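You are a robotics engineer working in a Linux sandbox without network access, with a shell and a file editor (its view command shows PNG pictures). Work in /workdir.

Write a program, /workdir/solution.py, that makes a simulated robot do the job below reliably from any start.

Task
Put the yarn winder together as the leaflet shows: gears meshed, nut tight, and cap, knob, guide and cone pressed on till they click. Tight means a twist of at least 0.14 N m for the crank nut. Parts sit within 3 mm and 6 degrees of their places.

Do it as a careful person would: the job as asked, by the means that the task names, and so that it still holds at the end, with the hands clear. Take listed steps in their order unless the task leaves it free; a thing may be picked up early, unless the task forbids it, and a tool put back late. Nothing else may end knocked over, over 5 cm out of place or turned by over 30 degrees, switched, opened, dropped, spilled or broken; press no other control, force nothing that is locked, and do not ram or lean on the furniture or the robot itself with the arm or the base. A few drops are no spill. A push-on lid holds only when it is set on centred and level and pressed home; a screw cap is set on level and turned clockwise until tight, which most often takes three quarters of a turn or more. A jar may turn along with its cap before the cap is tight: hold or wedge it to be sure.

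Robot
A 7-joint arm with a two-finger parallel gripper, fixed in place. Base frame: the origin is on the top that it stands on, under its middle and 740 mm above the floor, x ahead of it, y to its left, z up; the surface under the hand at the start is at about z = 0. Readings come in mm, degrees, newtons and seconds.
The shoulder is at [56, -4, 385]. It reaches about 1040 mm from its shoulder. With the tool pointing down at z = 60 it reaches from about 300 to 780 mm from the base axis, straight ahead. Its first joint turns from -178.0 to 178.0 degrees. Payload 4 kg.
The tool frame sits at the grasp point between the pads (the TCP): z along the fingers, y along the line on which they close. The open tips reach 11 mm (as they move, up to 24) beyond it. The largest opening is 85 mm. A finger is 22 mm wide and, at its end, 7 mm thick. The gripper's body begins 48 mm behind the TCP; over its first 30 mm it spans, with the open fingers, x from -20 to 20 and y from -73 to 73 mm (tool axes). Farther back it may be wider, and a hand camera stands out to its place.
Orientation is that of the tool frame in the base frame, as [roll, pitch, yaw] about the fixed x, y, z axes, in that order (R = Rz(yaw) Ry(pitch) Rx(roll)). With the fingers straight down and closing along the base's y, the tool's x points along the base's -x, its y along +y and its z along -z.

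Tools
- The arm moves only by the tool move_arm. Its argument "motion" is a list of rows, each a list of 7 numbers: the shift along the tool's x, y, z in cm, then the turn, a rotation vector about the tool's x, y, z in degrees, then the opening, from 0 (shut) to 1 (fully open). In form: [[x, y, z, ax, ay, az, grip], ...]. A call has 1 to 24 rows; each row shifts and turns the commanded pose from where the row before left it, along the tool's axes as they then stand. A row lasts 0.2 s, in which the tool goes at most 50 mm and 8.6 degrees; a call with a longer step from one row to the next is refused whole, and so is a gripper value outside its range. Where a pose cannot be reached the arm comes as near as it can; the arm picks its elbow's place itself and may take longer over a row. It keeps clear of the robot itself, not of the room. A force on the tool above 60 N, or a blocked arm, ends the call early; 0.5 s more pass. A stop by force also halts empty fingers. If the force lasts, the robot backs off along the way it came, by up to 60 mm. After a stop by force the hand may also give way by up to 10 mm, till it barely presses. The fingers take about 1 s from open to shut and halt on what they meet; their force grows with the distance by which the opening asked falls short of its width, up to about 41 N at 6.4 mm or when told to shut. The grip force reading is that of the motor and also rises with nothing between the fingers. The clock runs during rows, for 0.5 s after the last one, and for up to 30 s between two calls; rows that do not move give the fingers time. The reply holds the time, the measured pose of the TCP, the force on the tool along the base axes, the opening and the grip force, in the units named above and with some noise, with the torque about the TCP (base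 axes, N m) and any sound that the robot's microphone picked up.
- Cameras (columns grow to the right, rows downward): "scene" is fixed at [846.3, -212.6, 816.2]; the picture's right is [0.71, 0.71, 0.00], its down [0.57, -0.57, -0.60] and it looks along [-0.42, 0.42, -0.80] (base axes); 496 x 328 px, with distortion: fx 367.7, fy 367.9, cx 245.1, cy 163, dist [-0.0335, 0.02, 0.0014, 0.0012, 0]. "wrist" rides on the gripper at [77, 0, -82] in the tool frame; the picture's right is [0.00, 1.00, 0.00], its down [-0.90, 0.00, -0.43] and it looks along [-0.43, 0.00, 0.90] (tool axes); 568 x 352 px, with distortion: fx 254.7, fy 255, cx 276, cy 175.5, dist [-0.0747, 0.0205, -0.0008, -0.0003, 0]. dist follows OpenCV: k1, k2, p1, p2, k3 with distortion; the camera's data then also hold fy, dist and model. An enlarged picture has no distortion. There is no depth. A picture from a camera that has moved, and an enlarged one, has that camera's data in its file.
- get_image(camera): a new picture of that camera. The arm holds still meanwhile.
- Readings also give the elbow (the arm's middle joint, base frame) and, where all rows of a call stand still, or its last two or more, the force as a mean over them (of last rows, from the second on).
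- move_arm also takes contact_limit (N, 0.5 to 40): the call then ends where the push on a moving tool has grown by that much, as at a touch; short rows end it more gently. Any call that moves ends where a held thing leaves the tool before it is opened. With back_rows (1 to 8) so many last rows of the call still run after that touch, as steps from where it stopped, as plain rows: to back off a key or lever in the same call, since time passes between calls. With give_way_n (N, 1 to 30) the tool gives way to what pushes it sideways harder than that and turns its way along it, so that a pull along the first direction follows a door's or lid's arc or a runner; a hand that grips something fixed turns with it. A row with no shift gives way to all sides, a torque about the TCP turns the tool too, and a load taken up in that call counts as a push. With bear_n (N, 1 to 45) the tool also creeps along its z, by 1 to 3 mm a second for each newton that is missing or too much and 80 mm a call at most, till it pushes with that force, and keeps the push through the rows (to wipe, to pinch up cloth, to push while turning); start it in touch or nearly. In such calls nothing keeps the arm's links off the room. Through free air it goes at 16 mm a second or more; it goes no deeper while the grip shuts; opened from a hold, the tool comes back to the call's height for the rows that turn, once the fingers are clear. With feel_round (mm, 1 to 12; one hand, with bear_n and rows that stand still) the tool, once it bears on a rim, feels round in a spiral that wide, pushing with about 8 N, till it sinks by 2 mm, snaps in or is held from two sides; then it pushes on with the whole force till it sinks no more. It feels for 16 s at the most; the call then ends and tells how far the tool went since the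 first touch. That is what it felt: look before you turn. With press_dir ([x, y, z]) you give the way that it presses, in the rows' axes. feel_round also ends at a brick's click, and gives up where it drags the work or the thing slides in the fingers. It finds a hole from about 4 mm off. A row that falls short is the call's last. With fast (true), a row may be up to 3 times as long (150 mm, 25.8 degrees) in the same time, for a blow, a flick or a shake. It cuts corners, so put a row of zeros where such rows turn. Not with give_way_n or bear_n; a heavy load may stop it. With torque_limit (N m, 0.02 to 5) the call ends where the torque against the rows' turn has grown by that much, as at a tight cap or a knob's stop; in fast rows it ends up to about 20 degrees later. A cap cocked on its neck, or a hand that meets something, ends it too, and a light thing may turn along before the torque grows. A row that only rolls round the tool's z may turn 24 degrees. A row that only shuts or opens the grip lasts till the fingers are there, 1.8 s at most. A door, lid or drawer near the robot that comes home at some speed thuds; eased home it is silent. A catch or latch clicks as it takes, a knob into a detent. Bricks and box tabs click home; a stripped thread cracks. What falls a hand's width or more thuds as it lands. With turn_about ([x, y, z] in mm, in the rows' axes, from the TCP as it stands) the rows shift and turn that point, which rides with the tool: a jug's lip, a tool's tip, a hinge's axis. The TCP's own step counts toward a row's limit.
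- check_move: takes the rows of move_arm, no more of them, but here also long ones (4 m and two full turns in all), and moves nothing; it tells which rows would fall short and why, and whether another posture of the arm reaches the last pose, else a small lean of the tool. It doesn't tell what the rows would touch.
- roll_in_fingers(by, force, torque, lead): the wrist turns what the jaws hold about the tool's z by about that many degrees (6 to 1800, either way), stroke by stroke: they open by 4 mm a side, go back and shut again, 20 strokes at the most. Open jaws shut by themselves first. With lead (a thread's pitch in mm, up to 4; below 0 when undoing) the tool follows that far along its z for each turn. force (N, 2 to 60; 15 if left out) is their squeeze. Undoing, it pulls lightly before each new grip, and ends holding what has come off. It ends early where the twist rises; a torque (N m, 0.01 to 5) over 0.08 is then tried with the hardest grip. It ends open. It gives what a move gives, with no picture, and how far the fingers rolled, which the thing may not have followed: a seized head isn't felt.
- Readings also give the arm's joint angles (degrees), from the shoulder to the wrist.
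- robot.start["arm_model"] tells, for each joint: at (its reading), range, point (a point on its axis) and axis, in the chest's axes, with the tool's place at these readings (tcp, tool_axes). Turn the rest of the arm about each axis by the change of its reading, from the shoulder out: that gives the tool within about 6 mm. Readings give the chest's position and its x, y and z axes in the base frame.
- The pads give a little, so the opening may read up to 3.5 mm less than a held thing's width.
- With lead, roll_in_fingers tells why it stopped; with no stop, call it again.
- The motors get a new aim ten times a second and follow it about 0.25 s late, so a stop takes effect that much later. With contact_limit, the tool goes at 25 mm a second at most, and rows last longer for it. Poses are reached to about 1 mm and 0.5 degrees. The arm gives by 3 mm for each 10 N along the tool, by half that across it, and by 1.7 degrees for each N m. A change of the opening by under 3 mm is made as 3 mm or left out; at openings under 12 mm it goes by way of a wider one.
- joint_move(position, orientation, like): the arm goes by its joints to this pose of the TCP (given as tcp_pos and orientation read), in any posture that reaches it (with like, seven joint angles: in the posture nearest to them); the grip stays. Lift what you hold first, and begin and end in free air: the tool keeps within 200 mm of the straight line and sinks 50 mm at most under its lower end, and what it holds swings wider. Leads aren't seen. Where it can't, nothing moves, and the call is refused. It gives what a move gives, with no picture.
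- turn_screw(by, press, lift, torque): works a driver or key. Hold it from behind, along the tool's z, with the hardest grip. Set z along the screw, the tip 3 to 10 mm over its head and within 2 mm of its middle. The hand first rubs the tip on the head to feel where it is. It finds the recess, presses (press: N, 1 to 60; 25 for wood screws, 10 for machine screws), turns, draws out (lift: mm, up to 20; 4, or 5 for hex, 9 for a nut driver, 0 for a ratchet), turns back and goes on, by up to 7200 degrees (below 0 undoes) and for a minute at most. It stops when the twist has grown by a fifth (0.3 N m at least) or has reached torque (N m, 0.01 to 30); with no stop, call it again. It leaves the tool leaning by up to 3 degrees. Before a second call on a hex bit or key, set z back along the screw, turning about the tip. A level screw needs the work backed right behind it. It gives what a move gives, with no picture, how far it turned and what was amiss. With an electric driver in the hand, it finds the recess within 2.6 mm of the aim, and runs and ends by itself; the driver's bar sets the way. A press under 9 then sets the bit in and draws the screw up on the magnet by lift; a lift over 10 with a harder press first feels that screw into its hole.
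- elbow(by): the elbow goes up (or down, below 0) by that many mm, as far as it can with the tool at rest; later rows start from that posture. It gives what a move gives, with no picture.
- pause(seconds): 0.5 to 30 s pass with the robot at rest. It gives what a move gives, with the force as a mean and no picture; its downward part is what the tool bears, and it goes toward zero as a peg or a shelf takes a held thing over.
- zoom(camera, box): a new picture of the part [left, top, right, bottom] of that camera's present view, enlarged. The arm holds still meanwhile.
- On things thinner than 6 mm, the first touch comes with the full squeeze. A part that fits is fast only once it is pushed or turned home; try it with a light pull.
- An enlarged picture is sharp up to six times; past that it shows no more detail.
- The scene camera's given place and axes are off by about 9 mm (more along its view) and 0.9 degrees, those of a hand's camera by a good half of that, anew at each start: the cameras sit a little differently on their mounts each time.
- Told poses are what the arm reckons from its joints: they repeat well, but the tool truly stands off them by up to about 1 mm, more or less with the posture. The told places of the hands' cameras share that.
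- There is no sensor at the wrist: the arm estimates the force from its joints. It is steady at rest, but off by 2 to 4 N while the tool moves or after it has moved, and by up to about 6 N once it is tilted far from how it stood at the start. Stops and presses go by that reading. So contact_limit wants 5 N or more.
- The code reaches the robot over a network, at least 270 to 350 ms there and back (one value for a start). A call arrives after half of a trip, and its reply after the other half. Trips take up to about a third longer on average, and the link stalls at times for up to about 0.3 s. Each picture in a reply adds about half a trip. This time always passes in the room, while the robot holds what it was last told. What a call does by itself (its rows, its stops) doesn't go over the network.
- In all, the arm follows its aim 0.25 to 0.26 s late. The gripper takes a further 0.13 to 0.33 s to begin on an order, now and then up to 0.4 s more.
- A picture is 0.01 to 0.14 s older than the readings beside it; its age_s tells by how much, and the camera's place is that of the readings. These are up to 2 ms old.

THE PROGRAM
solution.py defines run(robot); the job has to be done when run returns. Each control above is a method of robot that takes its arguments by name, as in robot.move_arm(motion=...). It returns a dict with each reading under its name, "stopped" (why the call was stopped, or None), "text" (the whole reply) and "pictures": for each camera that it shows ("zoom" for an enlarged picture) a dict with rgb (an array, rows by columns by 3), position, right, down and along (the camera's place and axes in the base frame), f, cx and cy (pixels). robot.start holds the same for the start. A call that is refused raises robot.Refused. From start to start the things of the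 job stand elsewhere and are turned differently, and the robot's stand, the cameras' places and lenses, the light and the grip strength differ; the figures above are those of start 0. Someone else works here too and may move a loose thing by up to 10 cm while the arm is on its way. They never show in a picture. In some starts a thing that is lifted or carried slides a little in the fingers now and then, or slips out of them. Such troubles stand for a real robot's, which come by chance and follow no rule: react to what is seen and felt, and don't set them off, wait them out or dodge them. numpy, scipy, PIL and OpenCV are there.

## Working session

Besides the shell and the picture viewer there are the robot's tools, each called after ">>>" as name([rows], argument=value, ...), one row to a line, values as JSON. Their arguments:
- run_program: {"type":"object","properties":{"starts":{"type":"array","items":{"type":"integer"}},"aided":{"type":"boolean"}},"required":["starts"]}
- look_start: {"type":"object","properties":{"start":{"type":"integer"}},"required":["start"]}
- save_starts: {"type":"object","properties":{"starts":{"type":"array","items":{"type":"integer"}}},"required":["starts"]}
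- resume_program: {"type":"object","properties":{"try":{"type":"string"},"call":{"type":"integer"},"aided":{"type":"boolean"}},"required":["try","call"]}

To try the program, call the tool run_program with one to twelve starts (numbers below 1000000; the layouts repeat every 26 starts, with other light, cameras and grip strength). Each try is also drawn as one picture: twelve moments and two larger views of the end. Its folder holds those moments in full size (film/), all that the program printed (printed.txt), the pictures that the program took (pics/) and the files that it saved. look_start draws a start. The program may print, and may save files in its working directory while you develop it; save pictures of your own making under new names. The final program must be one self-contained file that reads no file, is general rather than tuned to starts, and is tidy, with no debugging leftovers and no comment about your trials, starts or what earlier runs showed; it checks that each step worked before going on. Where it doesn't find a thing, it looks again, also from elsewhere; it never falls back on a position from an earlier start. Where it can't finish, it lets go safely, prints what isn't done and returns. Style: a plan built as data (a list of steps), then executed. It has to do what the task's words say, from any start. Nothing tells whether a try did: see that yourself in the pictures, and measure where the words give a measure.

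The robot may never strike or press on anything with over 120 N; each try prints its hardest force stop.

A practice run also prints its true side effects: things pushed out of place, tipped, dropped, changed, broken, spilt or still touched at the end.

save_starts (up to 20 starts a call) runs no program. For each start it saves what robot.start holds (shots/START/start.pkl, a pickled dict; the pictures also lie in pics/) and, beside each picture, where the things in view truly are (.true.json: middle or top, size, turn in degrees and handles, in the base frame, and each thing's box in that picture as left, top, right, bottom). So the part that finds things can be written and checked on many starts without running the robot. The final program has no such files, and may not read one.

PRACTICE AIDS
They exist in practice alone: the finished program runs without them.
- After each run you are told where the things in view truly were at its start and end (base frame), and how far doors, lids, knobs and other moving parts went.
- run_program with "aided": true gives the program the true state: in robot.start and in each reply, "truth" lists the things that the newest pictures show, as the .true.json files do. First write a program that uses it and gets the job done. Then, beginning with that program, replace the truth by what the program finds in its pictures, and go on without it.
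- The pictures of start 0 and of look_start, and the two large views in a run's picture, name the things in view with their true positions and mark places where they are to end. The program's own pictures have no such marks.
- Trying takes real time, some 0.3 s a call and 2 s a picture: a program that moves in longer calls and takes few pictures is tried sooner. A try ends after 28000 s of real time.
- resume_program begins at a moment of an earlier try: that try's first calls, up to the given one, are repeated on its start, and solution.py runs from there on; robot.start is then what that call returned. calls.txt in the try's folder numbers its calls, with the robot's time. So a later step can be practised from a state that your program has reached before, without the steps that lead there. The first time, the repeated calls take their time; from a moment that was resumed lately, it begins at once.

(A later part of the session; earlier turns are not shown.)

```bash
cd /workdir && grep "recognise\|look for\|=====\|calib" runs/059_start1087/log.txt | cut -c1-170 | head -50; cat runs/058_start1087/pics/042_zoom.json; sed -n 34,60p runs/058_start1087/calls.txt | tr '\n' ';'
```

```text
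[   0.0 #0] ===== survey the table cpu 0
[  16.5 #9] recognise base [189.1 410.7   8. ] s=0.15 sup=-36 at [212.2 428.8  27.2] tilt 0.0 
[  16.5 #9] recognise base [396.4 -21.1   8. ] s=0.42 sup=108 at [443.8  27.6  32.2] tilt 0.2 
[  16.5 #9] recognise base [402.3 -16.1   8. ] s=0.45 sup=122 at [442.3  26.6  31.4] tilt 0.3 
[  16.5 #9] recognise base [713.1  18.5   8. ] s=0.26 sup=22 at [644.4 -94.9  38.7] tilt 0.1 
[  16.5 #9] recognise base [ 557.5 -166.5    8. ] s=0.26 sup=22 at [ 608.6 -270.5   20.5] tilt 0.1 
[  16.5 #9] recognise base [ 522.9 -529.2    8. ] s=0.21 sup=-4 at [ 637.2 -471.3   22.4] tilt 0.0 
[  16.5 #9] ===== calibrate the camera cpu 28
[  51.3 #13] recognise base [442.4  26.8  28. ] s=0.48 sup=134 at [445.1  28.7  29.6] tilt 0.1 
[  62.2 #19] recognise base [442.4  26.8  28. ] s=0.49 sup=141 at [444.7  28.5  28.2] tilt 0.7 
[  72.9 #25] recognise base [442.4  26.8  28. ] s=0.45 sup=111 at [443.8  27.6  30.5] tilt 0.3 
[  72.9 #28] calib [-1.2 -2.6  0.8] [-0.32, 0.12, 0.2] base [437.8  20.9   0.1] -135.0 0.21
[  72.9 #28] calib [-1.1 -2.7  0.9] [-0.34, 0.12, 0.17] base [437.8  20.9   0. ] -134.98 0.2
[  72.9 #28] calib [-1.1 -2.8  0.9] [-0.35, 0.12, 0.17] base [437.8  20.9   0. ] -134.98 0.19
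[  72.9 #28] ===== find the parts cpu 38
[  72.9 #30] recognise winding cone [475.8 151.9  34.4] s=0.49 sup=90 at [495.3 117.3  38. ] tilt 101.6 err [-1.7 -1.7  1. ] ttilt 100
[  72.9 #31] recognise crank gear [418.6 252.6   5. ] s=0.49 sup=43 at [414.  247.2  13. ] tilt 0.2 err [-1.  -0.8  0. ] ttilt 0
[  72.9 #32] recognise small gear [580.7 183.4   5. ] s=0.54 sup=29 at [583.2 177.2  27. ] tilt 0.1 err [-0.8  0.2 -0. ] ttilt 0
[  72.9 #34] recognise yarn guide [448.9 -98.8  38.5] s=0.18 sup=-6 at [443.4 -99.   69.5] tilt 0.1 err [233.4 133.    0.5] ttilt 0
[  72.9 #36] recognise yarn guide [458.  126.3  38.5] s=0.27 sup=8 at [444.1 102.3  69.5] tilt 0.3 err [234.1 334.3   0.5] ttilt 0
[  72.9 #37] recognise crank nut [ 466.1 -106.7    7.5] s=0.66 sup=36 at [ 467.7 -102.8    7.5] tilt 0.0 err [-0.3  0.2 -0.5] ttilt 0
[  72.9 #38] recognise crank knob [318.1 106.6   8.5] s=0.93 sup=41 at [319.5 109.9   8.3] tilt 89.6 err [-0.5 -0.1 -0.7] ttilt 90
[  72.9 #39] recognise axle cap [499.  -65.3   7.5] s=0.62 sup=16 at [500.2 -65.9   7.5] tilt 0.0 err [ 0.2  0.1 -0.5] ttilt 0
[  72.9 #39] look for peg block [125.9 338.9  10. ] 340
[  99.0 #43] recognise peg block [ 98.5 311.5  10. ] s=0.25 sup=2 at [143.4 371.4  16.5] tilt 0.0 err [-75.6 555.4  -0.5] ttilt 0
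[  99.0 #44] recognise yarn guide [126.5  74.6  38.5] s=0.15 sup=-1 at [103.9  70.1  69.5] tilt 0.1 err [-106.1  302.1    0.5] ttilt 0
[  99.0 #44] look for peg block [ 221.7 -181.4   10. ] 340
[ 108.4 #49] recognise peg block [ 208.  -222.5   10. ] none
[ 108.4 #50] recognise yarn guide [330.2 -86.6  38.5] none
[ 108.4 #51] recognise yarn guide [  86.9 -114.    38.5] s=0.06 sup=-1 at [ 21.1 -73.2  69.5] tilt 0.0 err [-188.9  158.8    0.5] ttilt 0
[ 108.4 #51] look for peg block [ 221.7 -181.4   10. ] 340
[ 116.2 #55] recognise peg block [ 221.7 -181.4   10. ] s=0.81 sup=26 at [ 219.1 -183.2   16.4] tilt 0.0 err [ 0.1  0.8 -0.6] ttilt 0
[ 116.2 #57] recognise yarn guide [ 209.8 -231.8   69.4] s=0.49 sup=40 at [ 209.2 -232.6   69.4] tilt 0.4 err [-0.8 -0.6  0.4] ttilt 0
[ 116.2 #57] look for idler gear [603.2 319.1   5. ] 340
[ 126.2 #62] recognise idler gear [603.2 319.1   5. ] s=0.51 sup=45 at [606.2 321.2  12.1] tilt 0.0 err [-0.8  0.2  0.1] ttilt 0
[ 126.2 #62] ===== put on the small gear cpu 47
[ 126.2 #62] look for winding cone [495.3 117.3  38. ] 230.0
[ 131.3 #65] recognise winding cone [495.3 117.3  38. ] s=0.56 sup=105 at [496.4 119.5  37.4] tilt 103.3 err [-0.6  0.5  0.4] ttilt 100
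[ 170.3 #83] look for small gear [583.2 177.2  27. ] 230.0
[ 175.7 #87] recognise small gear [583.2 177.2  27. ] s=0.59 sup=58 at [583.5 177.1  27.1] tilt 0.1 err [-0.5  0.1  0.1] ttilt 0
[ 204.4 #104] look for base [445.2  28.3  28. ] 380
{"position": [325.6, -40.6, 262.1], "right": [-0.5024, 0.8647, -0.0022], "down": [0.6578, 0.3839, 0.648], "along": [0.5612, 0.3241, -0.7616], "f": 663.6, "cx": 751.4, "cy": 315.2, "age_s": 0.054}34 80.7 s zoom;35 82.2 s zoom;36 82.8 s zoom;37 84.4 s zoom;38 85.0 s zoom;39 85.6 s zoom;40 89.1 s joint_move;41 90.4 s move_arm;42 90.7 s zoom;43 91.3 s zoom;44 92.0 s zoom;45 95.7 s joint_move;46 96.9 s move_arm;47 97.2 s zoom;48 98.7 s zoom;49 104.1 s joint_move;50 107.2 s joint_move;51 108.4 s move_arm;52 108.7 s zoom;53 110.1 s move_arm;54 112.5 s move_arm;55 114.7 s move_arm;56 116.1 s move_arm;57 118.1 s move_arm;58 121.1 s joint_move;59 122.3 s move_arm;60 123.5 s move_arm;
```

```bash
cd /workdir; ls; wc -l src/*; cat dev/build.sh; cat dev/ed.py
```

```text
__pycache__
dev
out
pics
runs
shots
solution.py
src
start0
   105 src/00_head.py
   264 src/10_shapes.py
   146 src/20_arm.py
   269 src/30_vision.py
   424 src/40_world.py
   323 src/50_plan.py
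   191 src/60_hand.py
   374 src/70_job.py
  2096 total
#!/bin/sh
# build.sh [final|drop [parts]]
cd /workdir; cat src/*.py > solution.py
[ "$1" = final ] || cat dev/wrap.py >> solution.py
[ "$1" = drop ] && cat dev/drop.py >> solution.py && [ -n "$2" ] && echo "_WHICH = '$2'" >> solution.py
python3 -m py_compile solution.py && python3 -c "import solution" && wc -l solution.py
M={'H':'src/00_head.py','S':'src/10_shapes.py','A':'src/20_arm.py','V':'src/30_vision.py','W':'src/40_world.py','P':'src/50_plan.py','N':'src/60_hand.py','J':'src/70_job.py','D':'dev/wrap.py'}
def sub(fn,old,new,cnt=1):
    fn=M.get(fn,fn)
    s=open(fn).read(); assert old in s,(fn,old); assert cnt!=1 or s.count(old)==1,('ambiguous',fn,old); open(fn,'w').write(s.replace(old,new) if cnt!=1 else s.replace(old,new,1))
def between(fn,a,b,new):
    fn=M.get(fn,fn)
    s=open(fn).read(); assert s.count(a)==1,(a,s.count(a)); i=s.index(a); j=s.index(b,i+1) if b else len(s); open(fn,'w').write(s[:i]+new+s[j:])
```

```bash
cd /workdir; cat src/00_head.py src/1*.py
```

```text
"""Puts the yarn winder together as its leaflet shows.

The hand camera surveys the table and is calibrated on the winder's base. Each part is then found
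by its colour, measured by fitting its outline, taken with a grasp that is planned clear of
everything else, and fitted by feel. Lengths are in mm, angles in degrees and forces in N; a pose
is a 4 x 4 matrix in the robot's base frame.
"""
import contextlib
import functools
import itertools
import math
from dataclasses import dataclass, field, replace

import cv2
import numpy as np
from scipy import fft, ndimage, optimize
from scipy.sparse import csgraph
from scipy.spatial.transform import Rotation

UP = np.array([0.0, 0.0, 1.0])


class Setback(Exception):
    """Something did not go as planned; the step may be tried again."""


# ------------------------------------------------------------------------------------- geometry

def frame(place=(0, 0, 0), axes=None):
    pose = np.eye(4)
    pose[:3, 3] = place
    if axes is not None:
        pose[:3, :3] = axes
    return pose


def turn(*vector):
    """The rotation matrix of a rotation vector given in degrees."""
    return cv2.Rodrigues(np.radians(np.array(vector, float)))[0]


def turn_of(axes):
    return np.degrees(Rotation.from_matrix(axes).as_rotvec())


def spun(pose, angle):
    """The pose turned about its own z."""
    return pose @ frame(axes=turn(0, 0, angle))


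def shifted(pose, shift):
    return frame(pose[:3, 3] + shift, pose[:3, :3])


def inverse(pose):
    return frame(-pose[:3, 3] @ pose[:3, :3], pose[:3, :3].T)


def carry(pose, points):
    return np.asarray(points, float) @ pose[:3, :3].T + pose[:3, 3]


def carry_each(poses, points):
    return points @ poses[:, :3, :3].transpose(0, 2, 1) + poses[:, None, :3, 3]


def unit(vectors):
    return vectors / (np.linalg.norm(vectors, axis=-1, keepdims=True) + 1e-12)


def length(vector):
    return float(np.linalg.norm(vector))


def angle_between(a, b):
    return math.degrees(math.acos(np.clip(unit(a) @ unit(b), -1, 1)))


def heading(vector):
    return math.degrees(math.atan2(vector[1], vector[0]))


def wrapped(angle):
    return (angle + 180) % 360 - 180


def pointing(yaw, tilt):
    """Axes whose z leans by `tilt` from the vertical towards the heading `yaw`."""
    return turn(0, 0, yaw) @ turn(0, tilt, 0)


def circle(count):
    angles = np.arange(count) * 2 * np.pi / count
    return np.c_[np.cos(angles), np.sin(angles), np.zeros(count)]


def line(start, end, step=30.0, swing=8.0):
    """Poses from `start` (left out) straight to `end`, at most `step` mm and `swing` deg apart."""
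    shift = end[:3, 3] - start[:3, 3]
    twist = turn_of(start[:3, :3].T @ end[:3, :3])
    count = max(1, math.ceil(max(length(shift) / step, length(twist) / swing)))
    return [frame(start[:3, 3] + shift * t, start[:3, :3] @ turn(*twist * t))
            for t in np.arange(1, count + 1) / count]


# --------------------------------------------------------------------------------------- shapes

class Solid:
    """A box, or a cylinder about its z: what clearances and lines of sight are reckoned with."""

    def __init__(self, pose, half, is_round=False):
        self.pose, self.half, self.is_round = pose, np.array(half, float), is_round
        self.back = inverse(pose)
        rim = circle(16) if is_round else np.array([[1, 1, 0], [-1, 1, 0], [-1, -1, 0], [1, -1, 0]])
        self.corners = carry(pose, np.vstack([rim - UP, rim + UP]) * self.half)

    def moved(self, pose):
        return Solid(pose @ self.pose, self.half, self.is_round)

    def distance(self, points):
        local = np.abs(carry(self.back, points))
        if self.is_round:
            over = np.stack([np.hypot(local[..., 0], local[..., 1]) - self.half[0],
                             local[..., 2] - self.half[2]], -1)
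        else:
            over = local - self.half
        return np.linalg.norm(np.maximum(over, 0), axis=-1) + np.minimum(over.max(-1), 0)

    def hides(self, points, eye):
        """Whether the solid stands between each point and the eye."""
        origin = carry(self.back, eye)
        rays = carry(self.back, points) - origin + 1e-9
        ends = np.stack([(-self.half - origin) / rays, (self.half - origin) / rays])
        enter, leave = ends.min(0).max(-1), ends.max(0).min(-1)
        if self.is_round:
            a, b = (rays[:, :2] ** 2).sum(1), rays[:, :2] @ origin[:2]
            root = np.sqrt(np.maximum(b * b - a * (origin[:2] @ origin[:2] - self.half[0] ** 2), 0))
            enter, leave = np.maximum(enter, (-b - root) / a), np.minimum(leave, (root - b) / a)
        return np.maximum(enter, 0) < np.minimum(leave, 1 - 1.5 / np.linalg.norm(rays, axis=1))

    def surface(self, step):
        spans = [np.linspace(-h, h, math.ceil(2 * h / step) + 1) for h in self.half]
        if self.is_round:
            radius, top = self.half[0], self.half[2]
            rings = [(radius, z) for z in spans[2]]
            rings += [(r, z) for r in np.arange(radius - step, 0, -step) for z in (-top, top)]
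            local = np.vstack([circle(math.ceil(6.3 * r / step) + 2) * r + UP * z for r, z in rings])
        else:
            local = np.stack(np.meshgrid(*spans), -1).reshape(-1, 3)
            local = local[(np.abs(local) > self.half - 1e-6).any(1)]
        return carry(self.pose, local)


def box(xs, ys, zs, pose=frame()):
    spans = np.array([xs, ys, zs], float)
    return Solid(pose @ frame(spans.mean(1)), np.abs(spans[:, 1] - spans[:, 0]) / 2)


def drum(radius, low, high, pose=frame()):
    return Solid(pose @ frame(UP * (low + high) / 2), (radius, radius, (high - low) / 2), True)


class Lathe:
    """A turned form. Its profile lists (radius, height): outwards, up the side, and inwards."""

    def __init__(self, profile, pose=frame(), lowest_edge=-1.0):
        self.profile, self.pose, self.back = np.array(profile, float), pose, inverse(pose)
        self.steps = np.diff(self.profile, axis=0)
        normals = unit(self.steps[:, ::-1] * (1, -1))
        points, tangents, sides, marks = [], [], [], []
        for i, (radius, z) in enumerate(self.profile[1:-1]):
            if z >= lowest_edge:
                rim = circle(int(np.clip(3.2 * radius, 14, 64)))
                points.append(rim * radius + UP * z)
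                tangents.append(np.cross(UP, rim))
                sides.append(np.stack([rim * n[0] + UP * n[1] for n in normals[i:i + 2]], 1))
                marks.append(np.full(len(rim), normals[i] @ normals[i + 1] < 0.8))
        self.rims = [np.concatenate(part) for part in (points, tangents, sides, marks)]
        self.walls = np.array([(*(start + step * t), step[0] / step[1])
                               for start, step in zip(self.profile, self.steps)
                               if step[1] > 1.4 and start[1] >= lowest_edge
                               for t in (np.arange(0.5, step[1] / 2.2) * 2.2 / step[1])]).reshape(-1, 3)

    def edges(self, eye):
        """Points, tangents and outward normals (zero at a crease) of the edges that face the eye."""
        eye = carry(self.back, eye)
        points, tangents, outward = facing_edges(*self.rims, eye)
        radius, z, slope = self.walls.T
        cosine = (radius + slope * (eye[2] - z)) / (math.hypot(eye[0], eye[1]) + 1e-9)
        seen = np.abs(cosine) < 1
        for side in (-1, 1):
            angle = math.atan2(eye[1], eye[0]) + side * np.arccos(cosine[seen])
            out = np.c_[np.cos(angle), np.sin(angle), 0 * angle]
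            points = np.vstack([points, out * radius[seen, None] + UP * z[seen, None]])
            tangents = np.vstack([tangents, out * slope[seen, None] + UP])
            outward = np.vstack([outward, out])
        axes = self.pose[:3, :3].T
        return carry(self.pose, points), tangents @ axes, outward @ axes

    def contains(self, points):
        local = carry(self.back, points)
        radius, z = np.hypot(local[..., 0], local[..., 1]), local[..., 2]
        inside = np.zeros(z.shape, bool)
        for (r0, z0), (dr, dz) in zip(self.profile, self.steps):
            if dz:
                inside ^= ((z0 > z) != (z0 + dz > z)) & (radius + 0.15 * np.sign(dz) < r0 + (z - z0) * dr / dz)
        return inside


class Slab:
    """A box with rounded edges; those that do not lie on the table are fitted."""

    def __init__(self, solid, rounding=0.0, step=6.0):
        self.core, self.rounding = Solid(solid.pose, solid.half - rounding), rounding
        half, rows = self.core.half, []
        for along, a, b in ((0, 1, 2), (1, 0, 2), (2, 0, 1)):
            for side_a, side_b in itertools.product((-1, 1), (1,) if along < 2 else (-1, 1)):
                tangent, normals = np.eye(3)[along], np.eye(3)[[a, b]] * [[side_a], [side_b]]
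                rows += [(normals.sum(0) * half + tangent * t, tangent, normals)
                         for t in np.arange(step / 2 - half[along], half[along] - 2, step)]
        points, tangents, sides = map(np.array, zip(*rows))
        axes = solid.pose[:3, :3].T
        self.rims = carry(solid.pose, points), tangents @ axes, sides @ axes, np.zeros(len(rows), bool)

    def edges(self, eye):
        points, tangents, outward = facing_edges(*self.rims, eye)
        across = unit(np.cross(points - eye, tangents))
        return points + across * np.sign((across * outward).sum(1))[:, None] * self.rounding, tangents, outward

    def contains(self, points):
        return self.core.distance(points) < self.rounding - 0.2


class Wire:
    """A bent rod about a line of points."""

    def __init__(self, points, radius):
        self.points, self.tangents, self.radius = points, unit(np.gradient(points, axis=0)), radius

    def edges(self, eye):
        across = unit(np.cross(self.points - eye, self.tangents))
        outward = np.vstack([across, -across])
        return np.tile(self.points, (2, 1)) + outward * self.radius, np.tile(self.tangents, (2, 1)), outward

    def contains(self, points):
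        return np.linalg.norm(points[..., None, :] - self.points, axis=-1).min(-1) < self.radius - 0.2


def facing_edges(points, tangents, sides, creased, eye):
    facing = np.einsum('nsk,nk->ns', sides, eye - points) > 0
    outline = facing[:, 0] != facing[:, 1]
    seen = outline | (facing[:, 0] & creased)
    return points[seen], tangents[seen], (unit(sides.sum(1)) * outline[:, None])[seen]


class Shape:
    """A rigid thing: exact `forms` for fitting its edges, and `solids` for its bulk."""

    def __init__(self, forms, solids, step=3.0):
        self.forms, self.solids = forms, solids
        self.bulk = [solid for solid in solids if solid.half[:2].min() > 4.8]
        self.bulk.sort(key=lambda solid: -solid.half.prod())
        self.cloud = np.vstack([solid.surface(step) for solid in solids])
        self.middle = (self.cloud.min(0) + self.cloud.max(0)) / 2
        self.radius = np.linalg.norm(self.cloud - self.middle, axis=1).max()

    def edges(self, eye):
        """The edges that the shape does not hide itself: points, tangents, outward normals."""
        points, tangents, outward = map(np.vstack, zip(*(form.edges(eye) for form in self.forms)))
        reach = np.cumsum(np.linspace(0.8, 3.0, 40))
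        rays = points[:, None] + unit(eye - points)[:, None] * reach[reach < 2 * self.radius, None]
        seen = ~np.any([form.contains(rays).any(1) for form in self.forms], axis=0)
        return points[seen], tangents[seen], outward[seen]


def rounded_top(radius, top, rounding):
    return [(radius - rounding * (1 - math.cos(a)), top - rounding * (1 - math.sin(a)))
            for a in np.radians([0, 30, 60, 90])] + [(0, top)]


def bore_mouth(radius, depth):
    return [(0, depth), (radius, depth), (radius, 1.1), (radius + 1.1, 0)]


def pin(radius, low, top):
    return [(radius, low), (radius, top - 1.1), (radius - 1.1, top), (0, top)]


def wheel(root, hub, *extras):
    profile = [(5.15, 0), (root, 0), (root, 10), (hub, 10), (hub, 24), (6.2, 24), (5.15, 22.9), (5.15, 0)]
    return Shape([Lathe(profile, lowest_edge=8)], [drum(root + 4.6, 0, 10), drum(hub, 10, 24), *extras])


def at_x(x):
    return frame((x, 0, 0))


# The base's frame lies on the table under the idler's axle; its x points to the crank's axle.
SOCKET, SPINDLE, AXLE, CRANK = at_x(-120.4), at_x(-45.4), at_x(0), at_x(67.8)
WASHER = [(0, 16), (10, 16), (10, 18)]
PLATE = box((-137.7, 116.8), (-37.5, 37.5), (0, 16))
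TABS = [box((x - 12, x + 12), (side * 36, side * 59.5), (0, 3)) for x in (-84.5, 70) for side in (-1, 1)]
BASE_SHAPE = Shape(
    [Lathe(WASHER + pin(4, 18, 50), SPINDLE), Lathe(WASHER + pin(5, 18, 52.5), AXLE),
     Lathe(WASHER + [(5, 18), (5, 42)] + pin(2.95, 42, 56), CRANK),
     Lathe([(0, 16), (10.9, 16), (10.9, 36), (6.2, 36), (4.7, 34.5), (4.7, 18), (0, 18)], SOCKET),
     Slab(PLATE, 3.5)],
    [PLATE, *TABS, drum(4, 16, 50, SPINDLE), drum(5, 16, 52.5, AXLE), drum(5, 16, 42, CRANK),
     drum(3, 42, 56, CRANK), drum(11, 16, 36, SOCKET)], step=4)

LANDMARKS = np.vstack([PLATE.corners[4:], [(-120.4, 0, 36), (-45.4, 0, 50), (0, 0, 52.5), (67.8, 0, 56)]])

BLOCK_BODY = box((-75, 75), (-40, 40), (0, 20))
BLOCK_HOLES = [frame((x, 0, 4)) for x in (-49.5, 49.5)]
BLOCK_SHAPE = Shape([Slab(BLOCK_BODY)], [BLOCK_BODY, drum(5, 20, 33, at_x(-35)), drum(5, 20, 33, at_x(35))], step=4)

# The leaflet's frame lies under the middle of its lower edge; it leans back towards +y.
LEAFLET_SHAPE = Shape([], [box((-212, 212), (0, 297), (-3, 0), frame(axes=turn(63.5, 0, 0))),
                           box((-212, 212), (0, 195), (0, 3)), box((-212, 212), (135, 195), (0, 265))], step=6)

CRANK_PIN = frame((28, 0, 10))
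BARREL = frame((0, 0, 24), turn(0, 22, 0))
PIGTAIL = np.array([(8.8 * math.sin(a), 0.88 * a, 120.3 - 8.8 * math.cos(a)) for a in np.linspace(0.15, 7.5, 40)])

SMALL_GEAR_SHAPE = Shape(
    [Lathe([(0, 0), (14.9, 0), (14.9, 10), (9.5, 10), (9.5, 40)] + pin(5, 40, 54), lowest_edge=8)],
    [drum(19.5, 0, 10), drum(9.5, 10, 40), drum(5, 40, 54)])
IDLER_SHAPE = wheel(24.9, 9.5)
CRANK_GEAR_SHAPE = wheel(37.2, 10.8, drum(3.5, 0, 16, CRANK_PIN))
PIN_SHAPE = Shape([Lathe([(0, 0)] + pin(3.35, 0, 16))], [drum(3.4, 0, 16)])
NUT_SHAPE = Shape([Lathe([(3.2, 0), (8, 0), (8, 3.5), (12.8, 3.5), (12.8, 14.5), (3.2, 14.5), (3.2, 0)])],
                  [drum(13, 0, 15)])
CAP_SHAPE = Shape([Lathe(bore_mouth(5, 10) + [(9, 0)] + rounded_top(9, 15, 2.8))], [drum(9, 0, 15)])
KNOB_SHAPE = Shape([Lathe(bore_mouth(3.7, 15) + [(8.45, 0)] + rounded_top(8.45, 40, 3.8))], [drum(8.5, 0, 40)])
EYE_SHAPE = Shape([Wire(PIGTAIL, 1.5)], [box((-11, 11), (-1, 8), (109, 131))])
GUIDE_SHAPE = Shape(
    [Lathe([(0, 0), (3.4, 0), (4.5, 1.1), (4.5, 16), (8, 16), (8, 49), (3.5, 55), (1.7, 55), (1.7, 109), (0, 109)])],
    [drum(4.5, 0, 16), drum(8, 16, 53), drum(1.8, 53, 109), *EYE_SHAPE.solids])
CONE_SHAPE = Shape(
    [Lathe([(0, 0), (41.8, 0), (41.8, 4.1), (17.8, 4.1), (14.6, 83), (16, 84), (16, 88), (14, 90), (0, 90)], BARREL),
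     Lathe(bore_mouth(5.2, 13) + [(10.45, 0), (10.45, 28), (0, 28)])],
    [drum(42, 0, 4, BARREL), drum(17.3, 4, 44, BARREL), drum(15.8, 44, 90, BARREL), drum(10.5, 0, 24)])

# The robot's stand: a deck that overhangs the table, and its foot, the arm's column and the camera mast.
DECK = box((-85, 130), (-140, 215), (70, 100))
PILLARS = Shape([], [drum(112, 0, 70), drum(55, 0, 440, at_x(60)), drum(30, 0, 900, frame((-45, 170, 0)))], step=6)


def fingertip(gap):
    """How far the fingertips reach beyond the TCP at this opening."""
    return 11 + 0.95 * (math.sqrt(57.1 ** 2 - (gap / 2 - 5) ** 2) - 43)


def fingers(gap):
    """The fingers at this opening, in the tool's frame; the first four solids are their tips."""
    half, tip = gap / 2, fingertip(gap)
    link = frame((0, half + 25, tip - 51), turn(-140 - 1.1 * half, 0, 0))
    finger = [box((-11, 11), (half, half + 7.5), (tip - 38, tip)),
              box((-11, 11), (half, half + 12.5), (tip - 42, tip - 6)),
              box((-19, 19), (half + 2, half + 16), (-70, tip - 39)),
              box((-14, 14), (half + 2, half + 30), (tip - 60, tip - 42)),
              box((-14, 14), (-8, 8), (-6, 55), link)]
    both = [solid.moved(spun(frame(), angle)) for solid in finger for angle in (0, 180)]
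    return both + [box((-20, 20), (-62, 62), (-95, -60))]


WRIST = [drum(40, -110, -64), drum(47, -345, -100), box((-68, -35), (-22, 22), (-135, -75)),
         box((-17, 17), (-25, 25), (-38, 2), frame((77, 0, -82), turn(0, -25.5, 0))),
         box((30, 80), (-15, 15), (-135, -98)), box((30, 85), (-50, 50), (-195, -135))]
```

```bash
cd /workdir; cat src/30_vision.py
```

```text
# --------------------------------------------------------------------------------------- vision

@dataclass(frozen=True)
class Colour:
    """A wedge about grey in the plane of log(red / green) and log(blue / green).

    `shades` bounds the log of its brightness against that of the table near it; with `gloss`,
    its dark faces may mirror the table's blue.
    """
    hue: float
    least: float
    most: float
    width: float
    flare: float = 0.0
    shades: tuple = None
    gloss: float = 0.0


TABLE = Colour(136, 0.135, 0.48, 0.12)
BLUE = Colour(134, 0.43, 2.0, 0.2)
BLACK = Colour(-55, -0.145, 0.16, 0.15, shades=(-9, -0.15), gloss=0.4)
GREY = Colour(-55, -0.145, 0.08, 0.08)
SHINY = Colour(-55, -0.235, 0.3, 0.15)
WHITE = Colour(-55, -0.145, 0.06, 0.08, shades=(-0.45, 9))
CREAM = Colour(-60, -0.145, 0.22, 0.08, shades=(-0.45, 9))
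RED = Colour(-3, 0.2, 3.0, 0.03, 0.25)
YELLOW = Colour(-79, 0.35, 3.0, 0.02, 0.18)
WOOD = Colour(-52, 0.14, 0.7, 0.03, 0.22)
GREY_FROM_TABLE = np.array([0.205, -0.195], np.float32)


def picture_pose(picture):
    axes = np.array([picture['right'], picture['down'], picture['along']], float).T
    return frame(picture['position'], Rotation.from_matrix(axes).as_matrix())


def sample(image, pixels):
    """The image's values at an array of pixels that has two axes before the last."""
    pixels = np.clip(pixels, -9, 9999).astype(np.float32)
    return cv2.remap(image, pixels[..., 0], pixels[..., 1], cv2.INTER_LINEAR)


def outlines(corners, size, grow=0):
    """A mask of the convex hulls of some sets of pixels."""
    mask = np.zeros(size, np.uint8)
    for pixels in corners:
        hull = cv2.convexHull(np.round(np.clip(pixels, -9999, 9999) * 8).astype(np.int32))
        cv2.fillConvexPoly(mask, hull, 1, shift=3)
    return (cv2.dilate(mask, np.ones((2 * grow + 1,) * 2)) if grow else mask) > 0


class View:
    """One undistorted picture of the hand camera."""

    def __init__(self, picture, camera, gap):
        self.camera, self.told = camera, picture_pose(picture)
        self.tool = self.told @ inverse(camera.place)
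        self.hand = [solid.moved(self.tool) for solid in fingers(gap)]
        self.focal, self.centre = picture['f'], np.array([picture['cx'], picture['cy']])
        self.size = picture['rgb'].shape[:2]
        self.logs = np.log(cv2.GaussianBlur(np.asarray(picture['rgb'], np.float32), (0, 0), 0.8) + 8)
        self.chroma = self.logs[..., ::2] - self.logs[..., 1:2]

    @property
    def eye(self):
        return self.told @ self.camera.error

    def project(self, points):
        local = carry(inverse(self.eye), points)
        return local[..., :2] / np.maximum(local[..., 2:], 1e-3) * self.focal + self.centre

    def shows(self, points, blockers=(), border=3):
        """Which points lie in the picture with neither the hand nor a blocker in front."""
        pixels, eye = self.project(points), self.eye[:3, 3]
        seen = ((pixels >= border) & (pixels < np.array(self.size[::-1]) - 1 - border)).all(-1)
        for solid in (*self.hand, *blockers):
            seen[seen] = ~solid.hides(points[seen], eye)
        return seen

    def grain(self, point):
        """How many mm a pixel spans at the point."""
        return carry(inverse(self.eye), point)[2] / self.focal

    def at_height(self, pixel, height):
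        ray = self.eye[:3, :3] @ (*(pixel - self.centre) / self.focal, 1)
        return self.eye[:3, 3] + ray * (height - self.eye[2, 3]) / ray[2]

    def cover(self, solids, grow=0):
        return outlines([self.project(solid.corners) for solid in solids], self.size, grow)

    def shade(self):
        """The log of each pixel's brightness against that of the table near it."""
        light, table = self.logs.mean(2), self.likeness(TABLE) + 1e-4
        sums = cv2.GaussianBlur(cv2.resize(np.dstack([light * table, table]), (48, 30), interpolation=cv2.INTER_AREA),
                                (0, 0), self.focal / 100)
        return light - cv2.resize(sums[..., 0] / sums[..., 1], self.size[::-1])

    def likeness(self, colour):
        """For each pixel, from 0 to 1, how surely it has the colour."""
        axes = turn(0, 0, colour.hue)[:2, :2].astype(np.float32)
        along, across = cv2.split(cv2.transform(self.chroma - self.camera.grey, axes.T))
        least = colour.least + (colour.gloss * np.clip(self.shade + 0.5, -0.6, 0) if colour.gloss else 0)
        inside = np.minimum(np.minimum(along - least, colour.most - along),
                            colour.width + colour.flare * along - np.abs(across))
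        if colour.shades:
            inside = np.minimum(inside, 0.2 * np.minimum(self.shade - colour.shades[0], colour.shades[1] - self.shade))
        return np.clip(0.5 + inside / 0.04, 0, 1)


class Camera:
    """The hand camera, with the error of its told place and the tint in which it shows grey."""

    def __init__(self, arm):
        picture = arm.robot.start['pictures']['wrist']
        self.arm = arm
        self.place = inverse(arm.pose) @ picture_pose(picture)
        self.error = frame()
        self.grey = None
        self.lens = np.array([[picture['f'], 0, picture['cx']], [0, picture['f'], picture['cy']], [0, 0, 1]])
        self.distortion = np.array(picture.get('dist', np.zeros(5)), float)
        self.size = np.array(picture['rgb'].shape[1::-1])

    def take(self, corners):
        reply = self.arm.call('zoom', camera='wrist', box=[int(round(c)) for c in corners])
        return View(reply['pictures']['zoom'], self, self.arm.gap)

    def wide(self):
        return self.take([0, 0, *self.size])

    def close(self, point, radius):
        """An enlarged picture of a ball about the point."""
        local = carry(inverse(self.arm.pose @ self.place @ self.error), point)
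        local[2] = max(local[2], 0.5 * length(local))
        pixel = cv2.projectPoints(local[None], np.zeros(3), np.zeros(3), self.lens, self.distortion)[0][0, 0]
        half = self.size * np.clip(self.lens[0, 0] * radius * length(local) / local[2] ** 2 / self.size[1], 1 / 12, 0.5)
        pixel = np.clip(pixel, half, self.size - half)
        return self.take([*pixel - half, *pixel + half])

    def balance(self, views):
        """Learns the tint of grey from the table, the bluest large thing in the views."""
        chroma = np.vstack([view.chroma[view.logs.mean(2) > 3.8] for view in views])
        blueness = chroma[:, 1] - chroma[:, 0]
        self.grey = np.median(chroma[blueness > np.percentile(blueness, 97) - 0.15], 0) + GREY_FROM_TABLE

    def calibrate(self, measured, marks):
        """Fits the error so that all views agree on a thing that stands on the table.

        `measured` lists each view with the pose that it shows; `marks` are points of the thing.
        Gives the pose that they agree on, and the misfit that is left.
        """
        seen = [(view, view.project(carry(pose, marks)), view.grain(pose[:3, 3])) for view, pose in measured]
        guess = frame(measured[0][1][:3, 3] * (1, 1, 0), turn(0, 0, heading(measured[0][1][:3, 0])))
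        slack = np.array([5, 5, 6, 0.6, 0.6, 0.6, 30, 30, 0.5, 0.1, 0.1, 5])

        def misfit(errors):
            self.error = frame(errors[:3], turn(*errors[3:6]))
            points = carry(guess @ frame(errors[6:9], turn(*errors[9:])), marks)
            offsets = [(view.project(points) - pixels) * grain for view, pixels, grain in seen]
            return np.r_[errors / slack, np.ravel(offsets) / 0.4]

        errors = optimize.least_squares(misfit, np.zeros(12)).x
        return guess @ frame(errors[6:9], turn(*errors[9:])), np.sqrt(np.mean(misfit(errors) ** 2))


@dataclass
class Find:
    """A fitted pose, the share of its edges that were found, and their number beyond chance."""
    pose: np.ndarray = None
    score: float = 0.0
    support: float = -math.inf

    def beats(self, other):
        """Whether this is so much the better fit that chance does not explain it."""
        return self.support > other.support + 4 and self.score > 1.3 * other.score


def find_edges(view, like, shape, pose, reach, blockers):
    """Seeks the shape's edges within `reach` mm of where the pose puts them.

    Gives for each edge point in view its place, the direction of the search, the offset found
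    and a weight, and also what share of the points was in view.
    """
    eye = view.eye[:3, 3]
    points, tangents, outward = shape.edges(carry(inverse(pose), eye))
    points = carry(pose, points)
    seen = view.shows(points, blockers)
    points, tangents, outward = points[seen], tangents[seen] @ pose[:3, :3].T, outward[seen] @ pose[:3, :3].T
    if len(points) < 4:
        return np.zeros((0, 3)), np.zeros((0, 3)), np.zeros(0), np.zeros(0), 0.0
    across = unit(np.cross(points - eye, tangents))
    across[(across * outward).sum(1) < 0] *= -1
    grain = view.grain(points.mean(0))
    reach = max(reach, 2 * grain)
    count = math.ceil(2 * reach / grain) + 6
    offsets = np.arange(-count, count + 1) * grain / 2
    pixels = view.project(points)
    strides = view.project(points + across) - pixels
    lines = pixels[:, None] + strides[:, None] * offsets[:, None]
    aside = unit(strides[:, None, ::-1] * (1, -1))
    profiles = np.mean([sample(view.logs, lines + aside * k) for k in (-1.5, 0, 1.5)], 0)
    slope = np.linalg.norm(profiles[:, 6:-4] - profiles[:, 4:-6], axis=2)
    before, peak, after = slope[:, :-2], slope[:, 1:-1], slope[:, 2:]
    colours = sample(like, lines)
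    inner, outer = colours[:, :-12], colours[:, 12:]
    fitting = np.where(outward.any(1)[:, None], (0.15 + 0.85 * inner) * (1 - 0.35 * outer), 0.7)
    weights = np.clip((peak - 0.015) / 0.07, 0, 1) * fitting * (peak >= after) * (peak > before)
    offsets = offsets[6:-6]
    best = np.arange(len(points)), (weights * np.exp(-(offsets / reach) ** 2)).argmax(1)
    bend = np.minimum(before[best] - 2 * peak[best] + after[best], -1e-9)
    found = offsets[best[1]] + np.clip((before[best] - after[best]) / bend, -1, 1) * grain / 4
    return points, across, found, weights[best], seen.mean()


def fit(thing, pose, views, slack, blockers=(), axes=np.eye(3), reaches=(4, 2, 1, 0.6)):
    """Moves the pose until the thing's edges lie on those in the views.

    `slack` says how far it may be off along and about `axes`.
    """
    likes = [view.likeness(thing.colour) for view in views]
    stiffness, total = 1 / np.square(slack), np.zeros(6)
    for reach in reaches:
        pivot = carry(pose, thing.shape.middle)
        rows, offsets, weights, grains, shares = [], [], [], [], []
        for view, like in zip(views, likes):
            points, across, found, weight, share = find_edges(view, like, thing.shape, pose, reach, blockers)
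            rows.append(np.c_[across @ axes, np.radians(np.cross(points - pivot, across) @ axes)])
            offsets.append(found)
            weights.append(weight)
            grains.append(np.full(len(found), view.grain(pivot)))
            shares.append(share)
        rows, offsets, weights, grains = map(np.concatenate, (rows, offsets, weights, grains))
        if len(rows) < 8:
            return Find(pose)
        noise, step = np.maximum(0.25, 0.7 * grains), np.zeros(6)
        for spread in np.linspace(reach, reach / 4, 8):
            trust = weights / (1 + ((offsets - rows @ step) / np.maximum(spread, noise)) ** 2) ** 2 / (2 * noise) ** 2
            step = np.linalg.solve(rows.T @ (rows * trust[:, None]) + np.diag(stiffness),
                                   rows.T @ (offsets * trust) - stiffness * total)
        total += step
        pose = frame(pivot + axes @ step[:3], turn(*axes @ step[3:])) @ shifted(pose, -pivot)
    agreement = weights * np.exp(-((offsets - rows @ step) / (2 * noise)) ** 2)
    return Find(pose, agreement.mean() * min(1.0, 2 * max(shares)), (agreement - 0.22).sum())


def match_silhouettes(view, evidence, shape, poses):
    """Slides each pose, at its height, to where its silhouette takes in the most evidence.

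    The poses share the place of their middle. Gives them best first, each with its mean evidence.
    """
    cells = 64
    middle = carry(poses[0], shape.middle)
    scale = shape.radius / 16 / view.grain(middle)
    corner = view.project(middle) - scale * cells / 2
    patch = sample(cv2.GaussianBlur(evidence, (0, 0), scale / 2.5),
                   corner + scale * np.dstack(np.meshgrid(*[np.arange(cells)] * 2)))
    corners = [(view.project(carry_each(poses, solid.corners)) - corner) / scale for solid in shape.bulk]
    stamps = np.array([outlines(pixels, (cells, cells)) for pixels in zip(*corners)], np.float32)
    sums = fft.irfft2(fft.rfft2(patch) * fft.rfft2(stamps).conj())
    sums = np.roll(sums, (14, 14), (1, 2))[:, :29, :29].reshape(len(poses), -1)
    matches = []
    for i in np.argsort(-sums.max(1))[:200]:
        down, right = np.array(divmod(sums[i].argmax(), 29)) - 14
        was = carry(poses[i], shape.middle)
        now = view.at_height(view.project(was) + scale * np.array([right, down]), was[2])
        matches.append((shifted(poses[i], now - was), sums[i].max() / stamps[i].sum()))
    return matches
```

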